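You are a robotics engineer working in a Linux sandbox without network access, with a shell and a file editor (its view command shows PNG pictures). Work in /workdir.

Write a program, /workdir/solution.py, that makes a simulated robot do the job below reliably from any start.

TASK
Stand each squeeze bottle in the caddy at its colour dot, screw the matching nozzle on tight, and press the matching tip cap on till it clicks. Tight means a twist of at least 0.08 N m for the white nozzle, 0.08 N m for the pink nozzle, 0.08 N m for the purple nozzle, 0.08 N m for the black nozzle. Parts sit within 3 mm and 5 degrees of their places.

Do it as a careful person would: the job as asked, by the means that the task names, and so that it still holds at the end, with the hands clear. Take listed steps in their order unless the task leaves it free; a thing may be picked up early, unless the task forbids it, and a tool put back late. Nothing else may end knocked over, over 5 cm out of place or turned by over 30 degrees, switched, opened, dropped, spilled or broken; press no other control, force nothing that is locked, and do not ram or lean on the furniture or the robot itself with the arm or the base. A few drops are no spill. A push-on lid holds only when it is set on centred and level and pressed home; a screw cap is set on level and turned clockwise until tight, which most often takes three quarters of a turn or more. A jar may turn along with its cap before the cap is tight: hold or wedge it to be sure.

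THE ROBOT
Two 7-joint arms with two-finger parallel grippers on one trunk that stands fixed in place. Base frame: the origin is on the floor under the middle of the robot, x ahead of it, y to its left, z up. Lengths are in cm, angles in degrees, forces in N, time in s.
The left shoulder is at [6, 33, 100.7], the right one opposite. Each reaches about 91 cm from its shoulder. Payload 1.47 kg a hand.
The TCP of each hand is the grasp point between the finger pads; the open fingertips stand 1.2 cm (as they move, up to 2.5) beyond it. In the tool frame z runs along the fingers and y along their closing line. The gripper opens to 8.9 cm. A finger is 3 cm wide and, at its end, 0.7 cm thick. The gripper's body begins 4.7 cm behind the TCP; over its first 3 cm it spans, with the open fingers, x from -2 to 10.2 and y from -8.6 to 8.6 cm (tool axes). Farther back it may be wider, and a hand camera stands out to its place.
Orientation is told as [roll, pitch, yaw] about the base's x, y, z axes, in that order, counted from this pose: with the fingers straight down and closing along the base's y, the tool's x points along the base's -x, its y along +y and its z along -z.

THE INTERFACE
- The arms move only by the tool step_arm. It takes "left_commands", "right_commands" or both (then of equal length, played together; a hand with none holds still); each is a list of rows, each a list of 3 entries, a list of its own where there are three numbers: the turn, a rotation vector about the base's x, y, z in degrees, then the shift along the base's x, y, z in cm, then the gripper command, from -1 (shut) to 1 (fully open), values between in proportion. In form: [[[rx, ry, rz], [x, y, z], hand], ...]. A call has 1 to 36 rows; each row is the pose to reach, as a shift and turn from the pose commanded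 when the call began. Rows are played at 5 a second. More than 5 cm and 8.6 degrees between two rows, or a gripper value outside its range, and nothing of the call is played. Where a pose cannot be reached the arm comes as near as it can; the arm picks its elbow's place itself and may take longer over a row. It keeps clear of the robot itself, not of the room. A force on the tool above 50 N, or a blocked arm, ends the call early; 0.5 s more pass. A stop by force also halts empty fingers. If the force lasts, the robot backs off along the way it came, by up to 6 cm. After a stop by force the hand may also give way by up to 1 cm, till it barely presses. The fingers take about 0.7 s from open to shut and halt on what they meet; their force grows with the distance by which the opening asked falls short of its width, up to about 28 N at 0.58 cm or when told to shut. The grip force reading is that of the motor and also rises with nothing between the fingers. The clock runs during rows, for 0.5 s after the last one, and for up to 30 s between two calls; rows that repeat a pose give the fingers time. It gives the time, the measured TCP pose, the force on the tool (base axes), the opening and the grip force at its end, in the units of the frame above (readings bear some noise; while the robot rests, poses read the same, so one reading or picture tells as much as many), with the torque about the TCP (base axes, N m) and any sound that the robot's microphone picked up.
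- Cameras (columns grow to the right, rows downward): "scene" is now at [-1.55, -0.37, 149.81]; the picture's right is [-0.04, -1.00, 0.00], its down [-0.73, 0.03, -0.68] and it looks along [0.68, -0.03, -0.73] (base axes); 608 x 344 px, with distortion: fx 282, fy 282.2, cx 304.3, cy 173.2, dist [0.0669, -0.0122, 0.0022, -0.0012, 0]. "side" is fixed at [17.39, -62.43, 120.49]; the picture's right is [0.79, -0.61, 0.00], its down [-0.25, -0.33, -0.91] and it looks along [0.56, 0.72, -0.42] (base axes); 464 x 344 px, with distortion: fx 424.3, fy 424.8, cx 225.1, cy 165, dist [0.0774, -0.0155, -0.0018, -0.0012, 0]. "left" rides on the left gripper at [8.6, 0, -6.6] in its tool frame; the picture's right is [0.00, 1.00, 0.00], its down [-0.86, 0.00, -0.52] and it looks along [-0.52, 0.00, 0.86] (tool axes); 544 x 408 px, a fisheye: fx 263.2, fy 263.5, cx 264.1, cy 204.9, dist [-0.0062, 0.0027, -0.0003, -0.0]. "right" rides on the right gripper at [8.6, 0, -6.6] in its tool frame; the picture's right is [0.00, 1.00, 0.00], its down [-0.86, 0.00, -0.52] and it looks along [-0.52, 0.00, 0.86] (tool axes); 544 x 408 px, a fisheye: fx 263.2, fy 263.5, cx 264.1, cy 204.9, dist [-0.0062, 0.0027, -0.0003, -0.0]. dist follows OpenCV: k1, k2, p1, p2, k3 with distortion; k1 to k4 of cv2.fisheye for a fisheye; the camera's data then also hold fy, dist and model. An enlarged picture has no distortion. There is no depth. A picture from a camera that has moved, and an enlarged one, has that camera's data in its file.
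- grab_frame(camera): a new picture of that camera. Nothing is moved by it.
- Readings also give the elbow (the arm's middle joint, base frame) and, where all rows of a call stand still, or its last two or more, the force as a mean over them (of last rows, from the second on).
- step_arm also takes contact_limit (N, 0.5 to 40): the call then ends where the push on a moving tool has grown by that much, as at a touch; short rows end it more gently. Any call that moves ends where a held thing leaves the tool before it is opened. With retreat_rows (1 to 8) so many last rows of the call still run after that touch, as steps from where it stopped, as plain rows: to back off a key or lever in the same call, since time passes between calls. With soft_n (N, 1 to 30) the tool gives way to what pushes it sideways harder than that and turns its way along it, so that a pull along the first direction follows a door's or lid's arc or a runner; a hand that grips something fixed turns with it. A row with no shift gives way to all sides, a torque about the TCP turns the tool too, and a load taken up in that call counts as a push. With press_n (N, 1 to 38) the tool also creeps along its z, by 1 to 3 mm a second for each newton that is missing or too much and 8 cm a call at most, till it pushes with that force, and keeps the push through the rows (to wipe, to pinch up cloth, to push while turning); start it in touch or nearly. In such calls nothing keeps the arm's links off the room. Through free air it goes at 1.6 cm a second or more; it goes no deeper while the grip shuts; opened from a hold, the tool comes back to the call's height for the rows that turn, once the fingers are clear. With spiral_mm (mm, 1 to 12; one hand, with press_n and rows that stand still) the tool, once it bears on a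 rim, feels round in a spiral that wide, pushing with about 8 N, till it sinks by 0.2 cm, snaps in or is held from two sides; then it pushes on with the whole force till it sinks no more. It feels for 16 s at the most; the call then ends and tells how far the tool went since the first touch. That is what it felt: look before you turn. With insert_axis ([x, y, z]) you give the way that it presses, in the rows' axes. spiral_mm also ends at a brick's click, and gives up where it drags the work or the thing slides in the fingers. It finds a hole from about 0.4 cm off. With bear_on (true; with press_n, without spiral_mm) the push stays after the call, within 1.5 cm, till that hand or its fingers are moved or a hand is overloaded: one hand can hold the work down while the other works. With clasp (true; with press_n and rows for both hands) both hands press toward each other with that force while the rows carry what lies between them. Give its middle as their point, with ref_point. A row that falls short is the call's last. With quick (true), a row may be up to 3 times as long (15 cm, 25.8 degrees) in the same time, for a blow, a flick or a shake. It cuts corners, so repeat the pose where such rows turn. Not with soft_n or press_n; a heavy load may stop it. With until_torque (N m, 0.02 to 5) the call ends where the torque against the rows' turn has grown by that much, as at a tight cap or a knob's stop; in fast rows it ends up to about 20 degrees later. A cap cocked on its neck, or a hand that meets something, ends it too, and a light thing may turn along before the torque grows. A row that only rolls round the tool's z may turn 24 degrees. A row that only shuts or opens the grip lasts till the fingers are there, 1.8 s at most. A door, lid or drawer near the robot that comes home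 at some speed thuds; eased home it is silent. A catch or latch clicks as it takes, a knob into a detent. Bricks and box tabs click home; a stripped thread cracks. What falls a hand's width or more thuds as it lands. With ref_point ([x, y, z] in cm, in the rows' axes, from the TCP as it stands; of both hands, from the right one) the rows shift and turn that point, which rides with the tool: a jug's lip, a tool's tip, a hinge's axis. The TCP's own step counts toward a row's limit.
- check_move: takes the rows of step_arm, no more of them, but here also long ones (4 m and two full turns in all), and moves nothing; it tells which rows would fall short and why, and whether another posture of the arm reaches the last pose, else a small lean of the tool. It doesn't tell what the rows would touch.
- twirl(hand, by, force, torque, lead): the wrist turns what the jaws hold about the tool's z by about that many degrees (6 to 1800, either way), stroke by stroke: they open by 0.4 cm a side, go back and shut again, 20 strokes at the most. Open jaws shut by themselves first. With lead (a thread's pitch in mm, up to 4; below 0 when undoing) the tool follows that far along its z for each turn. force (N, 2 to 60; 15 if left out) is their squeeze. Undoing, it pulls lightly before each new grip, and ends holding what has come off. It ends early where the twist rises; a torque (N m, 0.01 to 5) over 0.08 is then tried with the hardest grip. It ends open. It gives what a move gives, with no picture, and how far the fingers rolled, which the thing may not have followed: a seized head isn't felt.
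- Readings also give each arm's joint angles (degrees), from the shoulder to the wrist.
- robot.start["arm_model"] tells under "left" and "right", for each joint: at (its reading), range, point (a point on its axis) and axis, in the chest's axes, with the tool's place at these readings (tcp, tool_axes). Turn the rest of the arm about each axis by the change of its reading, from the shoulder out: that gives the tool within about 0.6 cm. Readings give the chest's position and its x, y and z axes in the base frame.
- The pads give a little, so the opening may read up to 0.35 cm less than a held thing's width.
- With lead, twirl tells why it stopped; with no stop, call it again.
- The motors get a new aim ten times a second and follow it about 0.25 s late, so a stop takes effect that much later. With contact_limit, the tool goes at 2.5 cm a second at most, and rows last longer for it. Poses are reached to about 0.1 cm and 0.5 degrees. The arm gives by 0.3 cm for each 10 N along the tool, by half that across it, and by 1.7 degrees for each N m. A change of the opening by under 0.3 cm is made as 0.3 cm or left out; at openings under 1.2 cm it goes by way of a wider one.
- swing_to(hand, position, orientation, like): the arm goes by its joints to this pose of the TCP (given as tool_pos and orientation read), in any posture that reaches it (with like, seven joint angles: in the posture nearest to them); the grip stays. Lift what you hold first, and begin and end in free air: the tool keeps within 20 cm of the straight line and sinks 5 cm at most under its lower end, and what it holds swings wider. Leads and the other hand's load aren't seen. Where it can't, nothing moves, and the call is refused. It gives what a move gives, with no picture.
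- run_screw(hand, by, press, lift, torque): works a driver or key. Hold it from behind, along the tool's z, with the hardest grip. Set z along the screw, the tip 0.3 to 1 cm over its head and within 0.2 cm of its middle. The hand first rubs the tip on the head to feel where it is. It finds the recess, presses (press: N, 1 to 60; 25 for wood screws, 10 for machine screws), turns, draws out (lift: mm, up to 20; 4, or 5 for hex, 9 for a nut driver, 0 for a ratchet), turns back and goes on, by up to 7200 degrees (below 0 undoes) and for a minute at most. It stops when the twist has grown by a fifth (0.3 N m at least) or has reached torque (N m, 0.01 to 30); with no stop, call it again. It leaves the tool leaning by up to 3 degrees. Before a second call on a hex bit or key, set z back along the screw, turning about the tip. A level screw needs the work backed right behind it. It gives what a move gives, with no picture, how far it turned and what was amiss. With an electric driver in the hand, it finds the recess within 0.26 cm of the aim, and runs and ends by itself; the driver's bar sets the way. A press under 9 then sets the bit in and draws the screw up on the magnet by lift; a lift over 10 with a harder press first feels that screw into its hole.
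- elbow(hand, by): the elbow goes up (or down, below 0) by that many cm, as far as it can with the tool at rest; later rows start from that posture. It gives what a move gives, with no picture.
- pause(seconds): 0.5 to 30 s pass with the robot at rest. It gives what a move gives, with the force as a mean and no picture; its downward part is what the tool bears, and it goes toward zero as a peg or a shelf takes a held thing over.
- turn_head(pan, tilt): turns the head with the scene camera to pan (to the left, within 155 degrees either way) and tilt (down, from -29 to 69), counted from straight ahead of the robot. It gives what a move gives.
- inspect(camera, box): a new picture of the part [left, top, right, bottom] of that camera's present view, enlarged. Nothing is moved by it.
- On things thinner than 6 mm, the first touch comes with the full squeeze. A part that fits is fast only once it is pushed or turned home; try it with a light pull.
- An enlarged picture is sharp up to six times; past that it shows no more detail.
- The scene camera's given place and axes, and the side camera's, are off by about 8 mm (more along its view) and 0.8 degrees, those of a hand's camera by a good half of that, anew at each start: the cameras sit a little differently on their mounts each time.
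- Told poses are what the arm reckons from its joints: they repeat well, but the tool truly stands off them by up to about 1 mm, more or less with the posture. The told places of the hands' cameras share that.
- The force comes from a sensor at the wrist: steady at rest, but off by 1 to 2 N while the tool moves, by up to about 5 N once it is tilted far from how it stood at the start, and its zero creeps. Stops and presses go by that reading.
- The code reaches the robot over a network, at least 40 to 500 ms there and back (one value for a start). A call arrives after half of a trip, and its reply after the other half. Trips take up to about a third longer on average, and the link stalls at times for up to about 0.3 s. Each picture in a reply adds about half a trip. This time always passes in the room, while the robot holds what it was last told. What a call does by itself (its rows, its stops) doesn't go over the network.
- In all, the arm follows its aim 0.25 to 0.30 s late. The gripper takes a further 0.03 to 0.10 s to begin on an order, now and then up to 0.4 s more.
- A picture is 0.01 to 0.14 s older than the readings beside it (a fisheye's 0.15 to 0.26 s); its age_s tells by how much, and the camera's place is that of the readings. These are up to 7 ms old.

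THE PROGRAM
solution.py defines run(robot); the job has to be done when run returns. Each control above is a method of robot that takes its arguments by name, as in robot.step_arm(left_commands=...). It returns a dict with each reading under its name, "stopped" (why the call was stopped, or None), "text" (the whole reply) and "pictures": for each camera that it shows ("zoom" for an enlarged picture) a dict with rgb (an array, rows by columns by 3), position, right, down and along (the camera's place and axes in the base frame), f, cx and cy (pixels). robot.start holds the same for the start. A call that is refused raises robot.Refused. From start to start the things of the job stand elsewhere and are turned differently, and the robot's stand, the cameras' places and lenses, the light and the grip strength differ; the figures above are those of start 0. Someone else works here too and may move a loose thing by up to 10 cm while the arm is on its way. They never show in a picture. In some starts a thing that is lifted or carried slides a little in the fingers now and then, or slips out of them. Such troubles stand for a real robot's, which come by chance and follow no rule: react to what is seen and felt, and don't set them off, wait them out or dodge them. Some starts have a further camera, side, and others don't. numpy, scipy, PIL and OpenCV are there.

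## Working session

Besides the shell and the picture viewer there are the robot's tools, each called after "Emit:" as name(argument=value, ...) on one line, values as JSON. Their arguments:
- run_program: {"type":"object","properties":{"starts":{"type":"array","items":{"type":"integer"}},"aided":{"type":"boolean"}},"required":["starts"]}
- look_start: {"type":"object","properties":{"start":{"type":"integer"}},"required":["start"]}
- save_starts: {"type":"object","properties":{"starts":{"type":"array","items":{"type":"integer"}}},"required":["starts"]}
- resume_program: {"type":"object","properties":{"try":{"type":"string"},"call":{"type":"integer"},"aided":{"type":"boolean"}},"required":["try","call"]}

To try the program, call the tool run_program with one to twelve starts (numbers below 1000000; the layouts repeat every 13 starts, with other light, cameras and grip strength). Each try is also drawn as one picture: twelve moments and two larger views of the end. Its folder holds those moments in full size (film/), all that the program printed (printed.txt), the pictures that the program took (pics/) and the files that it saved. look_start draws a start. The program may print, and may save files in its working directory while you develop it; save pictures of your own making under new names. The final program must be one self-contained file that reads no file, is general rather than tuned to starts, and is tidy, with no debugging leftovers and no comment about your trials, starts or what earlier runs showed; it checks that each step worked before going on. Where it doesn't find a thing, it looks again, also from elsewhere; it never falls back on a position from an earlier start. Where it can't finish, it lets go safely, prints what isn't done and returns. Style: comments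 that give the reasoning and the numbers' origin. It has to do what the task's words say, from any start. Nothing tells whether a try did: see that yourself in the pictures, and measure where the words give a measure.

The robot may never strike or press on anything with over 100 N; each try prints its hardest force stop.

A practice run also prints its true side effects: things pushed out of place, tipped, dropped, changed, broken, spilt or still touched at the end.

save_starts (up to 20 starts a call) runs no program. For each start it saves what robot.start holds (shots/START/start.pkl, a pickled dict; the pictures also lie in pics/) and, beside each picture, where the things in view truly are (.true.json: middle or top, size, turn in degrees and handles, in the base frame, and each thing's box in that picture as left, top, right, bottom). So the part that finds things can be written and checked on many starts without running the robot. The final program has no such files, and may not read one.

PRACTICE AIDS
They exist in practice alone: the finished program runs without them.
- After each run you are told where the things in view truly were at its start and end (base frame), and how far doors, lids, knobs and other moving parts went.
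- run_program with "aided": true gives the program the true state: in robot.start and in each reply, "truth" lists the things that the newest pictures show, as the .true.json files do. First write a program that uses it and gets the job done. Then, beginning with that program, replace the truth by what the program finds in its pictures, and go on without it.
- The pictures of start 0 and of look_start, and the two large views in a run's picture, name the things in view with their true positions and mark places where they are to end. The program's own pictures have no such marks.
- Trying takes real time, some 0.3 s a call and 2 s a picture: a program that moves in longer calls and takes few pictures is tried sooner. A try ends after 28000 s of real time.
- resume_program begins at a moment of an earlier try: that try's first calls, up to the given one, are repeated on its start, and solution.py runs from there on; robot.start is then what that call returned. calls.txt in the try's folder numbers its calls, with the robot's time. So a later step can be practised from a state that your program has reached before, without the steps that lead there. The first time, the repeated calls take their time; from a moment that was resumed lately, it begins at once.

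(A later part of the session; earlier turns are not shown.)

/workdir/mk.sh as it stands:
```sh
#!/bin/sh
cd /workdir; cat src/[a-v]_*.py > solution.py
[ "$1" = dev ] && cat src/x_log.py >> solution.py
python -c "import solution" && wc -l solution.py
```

```bash
cd /workdir && cat src/h_job.py
```

```text
# ---------------------------------------------------------------- the job

TRIES = 5               # failures allowed for each part in each of the two rounds
ASIDE = (0, -14, 8)     # after a trouble, the next look is taken from the next of these places (cm to the left)
PITCH = 0.3             # of the nozzles' thread
RUN_DOWN = 0.75         # how far a nozzle sinks from being set on to being tight: two and a half turns
TIGHT = 0.18            # N m: the 0.08 asked for, plus the most that the reading shows on a nozzle that still runs freely
# How far over its seat a part first meets the rim of the pocket, the neck or the tip; and how far over it it may stop.
ENTRY = {BOTTLE: (2.3, 0.4), NOZZLE: (0.4, 0.25), CAP: (1.15, 0.45)}
# Where to try a part that lands on the rim. A pocket leaves 0.1 cm a side, and the pictures are about as good as that;
# they are worst along the line of sight, which is roughly x.
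DITHER = 0.13 * np.array([(0, 0, 0), (-1, 0, 0), (1, 0, 0), (0, 1, 0), (0, -1, 0), (-2, 0, 0), (-1, 1, 0), (-1, -1, 0), (1, 1, 0), (1, -1, 0)])


class Job:
    def __init__(self, robot):
        self.arms = {hand: Arm(robot, hand) for hand in ("left", "right")}
        self.arm = self.arms["right"]               # the one at work; the other is parked
        self.scene = Scene()
        self.planner = Planner(self.scene, {hand: arm.kin for hand, arm in self.arms.items()})
        self.wood = None                            # the table's colour
        self.parked = set()
        self.turned = dict.fromkeys(COLOURS, 0.0)   # how far each nozzle has been turned
        self.tight = set()
        self.troubles = 0
        self.in_doubt = False                       # whether the parts in the caddy have to be checked

    # -------- getting about

    def room(self, blocks):
        arm, = (arm for arm in self.arms.values() if arm is not self.arm)
        centres, radii, _, _ = arm.kin.balls(arm.q)
        hand = hand_balls(arm.width)
        other = np.vstack([centres[0], apply(arm.T, hand[:, :3])]), np.r_[radii, hand[:, 3]]
        return Room(self.arm.kin, blocks, self.arm.width, self.arm.held, other)

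    def go(self, poses, stances=None):
        """Bring the tool to the first pose, in a posture from which straight moves lead through the others.
        A swing may end in another posture than the one asked for: then see whether that will do, or plan anew."""
        arm, room = self.arm, self.room(self.scene.blocks())
        stances = stances or room.stances(poses)
        for _ in range(5):
            hops = room.route(arm.q, poses[0], stances, arm.held is not None) if stances else None
            if hops is None:
                break
            for q in hops:
                arm.swing(q)
                if np.abs(arm.q - q).max() > 15:
                    break
            if q is hops[-1]:
                if np.abs(arm.q - q).max() <= 15 or room.through(arm.q, poses) < math.inf:
                    return arm.reach(poses[0])
                stances = [stance for stance in stances if np.abs(stance[1] - q).max() > 1]
        raise Trouble(f"the {arm.hand} arm finds no clear way")

    def park(self):
        side = 1 if self.arm.hand == "left" else -1
        self.go([pose(tool_axes(20 * side, 15), [33, 48 * side, 110])])
        self.parked.add(self.arm.hand)

    def overlook(self, x, y, lean):
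        """Hold the camera 42 cm over the table, within the 17 cm of the middle that both arms reach; returns its y."""
        R, y = tool_axes(0, lean), np.clip(y + ASIDE[self.troubles % len(ASIDE)], -17, 17)
        self.go([pose(R, [x, y, TABLE + 42] - R @ MOUNT[:3, 3])])
        return y

    def use(self, hand):
        for other in self.arms.keys() - self.parked - {hand}:
            self.arm = self.arms[other]
            self.park()
        self.arm = self.arms[hand]
        self.parked.discard(hand)
        if self.arm.mount is None:
            self.overlook(60, 0, 55)        # with the bright table behind the dark fingers
            self.arm.calibrate()
        return self.arm

    # -------- looking

    def survey(self):
        """Look at the whole table, since anything on it may have been moved."""
        scene, arm = self.scene, self.use(self.arm.hand)
        y = 8 if scene.left is None else scene.left - 26
        self.overlook(59, y, 22)
        arm.jaws(FULL_OPEN)
        view, shown = mosaic([arm.zoom(box, arm.T @ arm.mount) for box in SURVEY_BOXES])
        self.wood = np.median(view.smooth[(np.abs(MAP_X - 63) < 9) & (np.abs(MAP_Y - y) < 12)], axis=0)
        scene.update(view, self.wood, ~shown | covered(view, arm.screens()))
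        if self.in_doubt:
            self.audit()
        for kind, colour in itertools.product((BOTTLE, NOZZLE, CAP), COLOURS):     # large parts first, as they may hide small ones
            if len(scene.built[colour]) <= kind.level:
                self.find(kind, colour)

    def find(self, kind, colour):
        """The pose of a loose part, or None; the hand is where the survey was taken."""
        def examine(spot):
            view = self.arm.look(spot, max(5, kind.length))
            # Close-ups are exposed differently, so colours are judged by the wood that they show themselves.
            wood = tints(view.smooth, self.wood)["wood"]
            wood = np.median(view.smooth[wood], axis=0) if wood.mean() > 0.15 else self.wood
            return recognise(view, tints(view.smooth, wood), kind, colour, spot, self.scene.standing())

        if (kind, colour) not in self.scene.loose:
            self.scene.search(kind, colour, examine)
        return self.scene.loose.get((kind, colour))

    def audit(self):
        """Check the top part of each stack; one that is not there but on the table has to be fitted again."""
        for colour, parts in self.scene.built.items():
            if parts and fit(parts[-1][1], [self.sight(len(parts) - 1, colour)], np.eye(3) * 0.7)[1] < 0.3:
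                kind = parts[-1][0]
                print(f"the {colour} {kind.name} is not clearly seen in its place")
                if self.find(kind, colour) is not None:
                    parts.pop()
                    if kind is NOZZLE:
                        self.tight.discard(colour)
        self.in_doubt = False

    def close_look(self, kind, colour, T):
        """The pose of a loose part from the hand just over it. From afar its turn may have been misjudged, and a cap
        looks much alike however it rests."""
        spot = apply(T, kind.middle)
        sights = [(self.arm.look(spot, 0.6 * kind.length + 1.5), kind.shape, self.arm.screens() + self.scene.standing())]
        guesses = [turned(T, UP * a, spot) for a in ((0, 14, -14) if kind is BOTTLE or lies(T) else (0,))]
        if kind is CAP:
            others = [kind.resting(spot, az, tilt) for tilt in kind.tilts for az in (range(0, 360, 30) if tilt == 90 else (0,))]
            guesses += [other for other in others if other[:3, 2] @ T[:3, 2] < 0.9]
        fits = [fit(guess, sights, FLAT * 0.8, [UP * 10] if kind is BOTTLE or lies(guess) else [], kind.middle) for guess in guesses]
        seen, edges = max(fits, key=lambda result: result[1])
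        if edges < 0.35:                # a true pose scores over 0.5, the bare table under 0.3
            raise Trouble(f"the {colour} {kind.name} is not where it was")
        if apart(seen, T)[1] > 30:
            self.scene.loose[kind, colour] = seen
            raise Trouble(f"the {colour} {kind.name} points another way than it seemed")
        return seen

    def sight(self, level, colour):
        """A close-up of the caddy (level -1) or of a part in it, as `fit` takes it."""
        arm, scene = self.arm, self.scene
        screens = arm.screens() + ([(arm.T @ arm.held[1], arm.held[0].shape)] if arm.held else [])
        if level < 0:
            return arm.look(scene.seat(colour)[:3, 3] + UP * 2, 8), CADDY_MARKS, screens + scene.standing()
        kind, T = scene.built[colour][level]
        screens += [part for part in scene.standing() if part[0] is not T] + [(scene.caddy, CADDY_BODY)]
        return arm.look(apply(T, UP * kind.length * 0.7), 0.4 * kind.length + 1.8), kind.shape, screens

    def locate(self, level, colour, sights):
        """Correct the pose of the caddy (level -1) or of a part in it."""
        scene = self.scene
        kind, T = scene.built[colour][level] if level >= 0 else (None, scene.caddy)
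        found, edges = fit(T, sights, np.diag([0.7, 0.7, 0.06]), [UP * (5 if kind else 1)] if level < 1 else [])
        if edges < (0.3 if kind else 0.55):
            raise Trouble(f"the {colour} {kind.name if kind else 'pocket'} is not seen in its place")
        if kind:
            scene.built[colour][level] = kind, found
        else:
            scene.caddy = found

    # -------- moving parts

    def pick(self, kind, colour, hand, tool, opening, stances):
        arm = self.use(hand)
        arm.jaws(opening)
        self.go(descent(tool), stances)
        T = self.scene.loose.pop((kind, colour))
        seen = self.close_look(kind, colour, T)
        tool = seen @ np.linalg.inv(T) @ tool
        # The neighbours' places are from afar, hence up to half a centimetre off.
        if self.room(self.scene.blocks()).hand_gap(tool) < -0.6:
            raise Trouble(f"there is less room round the {colour} {kind.name} than it seemed")
        arm.reach(shifted(tool, UP * HOVER))
        try:
            if not arm.lands(tool):
                raise Trouble(f"the fingers touched something on their way down to the {colour} {kind.name}")
            arm.grip(kind, seen)
            arm.line(shifted(tool, UP * 3))
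        except Trouble:
            self.planner.failed.append(tool)
            arm.jaws(opening)
            arm.line(shifted(tool, UP * HOVER))
            raise

    def put_down(self, kind, rests):
        """Set the held part on the table, at the first of these poses that can be reached."""
        arm = self.arm
        for rest in rests:
            ways = self.planner.settings(arm.hand, kind, rest, arm.held[1], self.scene.blocks())
            if ways:
                tool, stances = min(ways, key=lambda way: effort(arm.q, way[1]))
                self.go(descent(tool), stances)
                arm.line(shifted(tool, UP * 1.5))
                arm.touches(shifted(tool, -UP * 0.2), 0.15)
                arm.release()
                return arm.line(shifted(tool, UP * HOVER))
        raise Trouble(f"there is no place to put the {kind.name} down")

    def let_go(self):
        """Put down what the hand holds, on a free part of the table."""
        if self.arm.held is not None:
            kind, grip = self.arm.held
            spots = self.planner.clearings(kind, self.scene.blocks())
            ways = [(0, 0)], [(az, 90) for az in (0, 45, -45, 90, -90, 180)]
            self.put_down(kind, [kind.resting(spot, *way) for group in (ways if grip[2, 2] < -0.5 else ways[::-1])
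                                 for spot in spots for way in group])

    def place(self, kind, colour):
        """Carry the held part to its place and seat it there."""
        arm = self.arm

        def tool_at(goal):
            """The tool's pose with the part in its place as now known, turned as the goal is."""
            now = self.planner.goal(kind, colour)
            turn = wrap(azimuth(now[:3, 0]) - azimuth(goal[:3, 0]), 90) if kind is BOTTLE else 0
            return pose(rot(UP * turn) @ goal[:3, :3], now[:3, 3]) @ np.linalg.inv(arm.held[1])

        for _ in range(4):
            ways = self.planner.placings(arm.hand, kind, colour, arm.held[1])
            if not ways:
                raise Trouble(f"the {colour} {kind.name} cannot reach its place as it is held")
            goal, stances = min(ways, key=lambda way: effort(arm.q, way[1]))
            self.go(approach(tool_at(goal)), stances)
            if arm.review_grip()[1] > 5:
                continue
            sights = [self.sight(kind.level - 1, colour)]
            self.locate(kind.level - 1, colour, sights)
            back, _, above, _ = approach(tool_at(goal))
            arm.reach(above)
            try:
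                arm.review_grip()
                self.locate(kind.level - 1, colour, sights + [self.sight(kind.level - 1, colour)])
                tool = self.seat(kind, tool_at(goal))
                if tool is not None:
                    self.scene.built[colour].append((kind, tool @ arm.held[1]))
                    arm.release()
            finally:
                arm.line(above)
                arm.line(back)
            if arm.held is None:
                return self.locate(kind.level, colour, [self.sight(kind.level, colour)])
        raise Trouble(f"the {colour} {kind.name} does not go into its place")

    def seat(self, kind, aim):
        """Lower the held part till it is felt to sit at the right height; a cap is then pressed home. Returns the tool's
        pose with the part seated, or None."""
        arm, (entry, play) = self.arm, ENTRY[kind]
        for offset in DITHER:
            tool = shifted(aim, offset)
            arm.reach(shifted(tool, UP * (entry + 0.6)))
            if not arm.touches(shifted(tool, -UP * 0.8), 0.15):
                return None
            if arm.T[2, 3] - tool[2, 3] < play:
                return tool if kind is not CAP or self.press_home() else None
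            arm.line(shifted(tool, UP * (entry + 0.6)))
        return None

    def press_home(self):
        """Press on in steps of about 3 N till the cap clicks, which takes some 10 N."""
        arm, touch = self.arm, self.arm.force[2]
        for _ in range(12):
            if "snap" in arm.text or arm.force[2] - touch > 24:
                break
            arm.line(shifted(arm.aim, -UP * 0.3))
        return "snap" in arm.text

    def screw(self, colour):
        """Turn the nozzle clockwise, stroke by stroke, till it is tight. The square pocket keeps the bottle still."""
        built = self.scene.built[colour]
        height = built[0][1][2, 3] + SEAT[NOZZLE] - RUN_DOWN
        foot = np.r_[built[1][1][:2, 3], height + 0.15]
        plan = self.planner.strokes(colour, foot, self.arm.hand)
        if not plan:
            raise Trouble(f"there is no room to turn the {colour} nozzle")
        hand, lean, az, sweep, stances = plan
        arm = self.use(hand)
        arm.jaws(STROKE_OPENING)
        self.go(stroke(foot, az, lean, sweep), stances)
        self.locate(1, colour, [self.sight(1, colour)])
        foot[:2] = built[1][1][:2, 3]
        over, start, *_ = stroke(foot, az, lean, sweep)
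        arm.reach(over)
        try:
            if not arm.lands(start):
                raise Trouble(f"the fingers touched something on their way down to the {colour} nozzle")
            twist = self.run_down(colour, start, foot, sweep)
        finally:
            arm.release()
            arm.line(shifted(arm.aim, UP * HOVER))
            built[1] = NOZZLE, pose(built[1][1][:3, :3], [*foot[:2], height + max(0, RUN_DOWN - PITCH * self.turned[colour] / 360)])
        # A nozzle that jams on its thread would feel tight too, but after fewer turns, and stand higher.
        seen, edges = fit(built[1][1], [self.sight(1, colour)], np.diag([0.2, 0.2, 0.8]))
        if edges < 0.3 or (seen[2, 3] > height + RUN_DOWN / 2 and built[1][1][2, 3] > height + RUN_DOWN / 4):
            raise Trouble(f"the {colour} nozzle is not seen right down on its bottle")
        built[1] = NOZZLE, pose(seen[:3, :3], [*foot[:2], height])
        print(f"{colour} nozzle: turned by {self.turned[colour]:.0f} degrees, to a twist of {twist:.2f} N m")
        self.tight.add(colour)

    def run_down(self, colour, start, foot, sweep):
        """Strokes from the pose `start` about the upright through `foot`; returns the twist reached."""
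        def at(angle):
            return shifted(turned(start, -UP * angle, foot), -UP * PITCH * angle / 360)

        arm, met, before = self.arm, False, 0.0
        room, full = self.room(self.scene.blocks(without=colour)), 360 * RUN_DOWN / PITCH
        for _ in range(round(1.3 * full / sweep) + 12):
            if room.through(arm.q, [at(a) for a in np.linspace(0, sweep, 6)]) == math.inf:
                raise Trouble("the elbow has wandered, so that a stroke would not be clear")
            free, near = arm.twist(foot), self.turned[colour] > full - 200
            arm.grip(NOZZLE, self.scene.built[colour][1][1])
            if met:
                # A stop by torque lets the arm go slack, so the twist is measured at rest; it grows 0.03 N m a degree.
                for angle in np.arange(2, 24, 2):
                    arm.play([at(angle)])
                    rise = arm.twist(foot) - free
                    if rise > TIGHT + 0.03 or (angle > 12 and rise < 0.08):
                        break
            else:
                # Slowly near the end, since a stop takes effect a quarter of a second late. Before that the limit is
                # wider, because the reading drifts by 0.1 N m as the wrist turns.
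                rows = math.ceil(sweep / (3 if near else 6))
                arm.play([at(sweep * (i + 1) / rows) for i in range(rows)], until_torque=0.22 if near else 0.35)
            angle, twist, met = apart(arm.T, start)[1], arm.twist(foot), arm.stopped is not None
            self.turned[colour] += angle
            arm.release()
            twist -= arm.twist(foot)
            # A weak grip slips at little more than TIGHT; the noise does not reach 0.13 twice running.
            if twist > TIGHT or min(twist, before) > 0.13:
                return twist
            met, before = met or (near and twist > 0.11), twist
            arm.play([at(a) for a in np.linspace(angle, 0, 2 + int(angle / 8))[1:]])
        raise Trouble(f"the {colour} nozzle does not come tight in {self.turned[colour]:.0f} degrees")

    # -------- the order of the work

    def due(self, kind, colour):
        """Whether this part is the next that its bottle lacks."""
        count = len(self.scene.built[colour])
        if kind is NOZZLE:
            return count in (1, 2) and colour not in self.tight
        return count == kind.level and (kind is BOTTLE or colour in self.tight)

    def choose(self, kind, colours):
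        """The part that is easiest to take, which makes room round the others: (colour, pick, halfway pose)."""
        poses = {colour: self.scene.loose[kind, colour] for colour in colours if (kind, colour) in self.scene.loose}
        blocks = {colour: self.scene.blocks(taking=(kind, colour)) for colour in poses}
        plans = {colour: self.planner.direct(kind, colour, T, blocks[colour], self.arm.hand) for colour, T in poses.items()}
        for colour in sorted(plans, key=lambda colour: plans[colour][0]):
            if plans[colour][0] < math.inf:
                return colour, plans[colour][1:], None
            plan = self.planner.detour(kind, colour, poses[colour], blocks[colour])
            if plan:
                return colour, plan[:4], plan[4]
            del self.scene.loose[kind, colour]          # perhaps misjudged, so look at it afresh
        raise Trouble(f"no {' or '.join(colours)} {kind.name} is {'within reach' if poses else 'in sight'}")

    def fit_all(self, kind):
        tries = dict.fromkeys(COLOURS, 0)
        while colours := [colour for colour in COLOURS if self.due(kind, colour) and tries[colour] < TRIES]:
            try:
                self.let_go()
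                self.survey()
                begun = [colour for colour in colours if len(self.scene.built[colour]) > kind.level]
                colours = begun[:1] or [colour for colour in colours if self.due(kind, colour)]
                if colours and not begun:
                    colour, plan, halfway = self.choose(kind, colours)
                    colours = [colour]
                    self.pick(kind, colour, *plan)
                    if halfway is not None:
                        self.put_down(kind, [halfway])
                        print(f"{colour} {kind.name}: moved to where it can be taken")
                        continue
                    if kind is NOZZLE:
                        self.turned[colour] = 0.0
                    self.place(kind, colour)
                    print(f"{colour} {kind.name}: in place")
                if colours and kind is NOZZLE:
                    self.screw(colours[0])
            except Trouble as trouble:
                print(f"trouble: {trouble}")
                self.troubles, self.in_doubt = self.troubles + 1, True
            finally:
                tries.update({colour: tries[colour] + 1 for colour in colours})

    def undone(self, colour):
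        count = len(self.scene.built[colour])
        steps = {"bottle stood in the caddy": count > 0, "nozzle screwed tight": colour in self.tight, "tip cap pressed on": count > 2}
        return [step for step, done in steps.items() if not done]

    def work(self):
        """All bottles, then all nozzles, then all caps; a second round is for what a last look shows to be missing."""
        for _ in range(2):
            for kind in (BOTTLE, NOZZLE, CAP):
                self.fit_all(kind)
            self.let_go()
            self.in_doubt = True
            self.survey()
            if not any(self.undone(colour) for colour in COLOURS):
                return

    def set_down_here(self):
        """The last resort for a part that is still held: lower it till it touches, and open the jaws."""
        arm, over = self.arm, self.arm.T
        if arm.held is not None:
            arm.touches(shifted(over, UP * (TABLE - over[2, 3])), 0.5)
            arm.release()
            arm.line(over)


def run(robot):
    job = Job(robot)
    for step in (job.work, job.let_go, job.set_down_here, job.park):
        try:
            step()
        except (Trouble, robot.Refused) as trouble:
            print(f"trouble: {trouble}")
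    for colour in COLOURS:
        undone = job.undone(colour)
        print(f"{colour}: NOT DONE: {', '.join(undone)}" if undone else f"{colour}: done")
```

```bash
cd /workdir && ./mk.sh && grep -c "limit.txt" solution.py
```

```text
1658 solution.py
0
```

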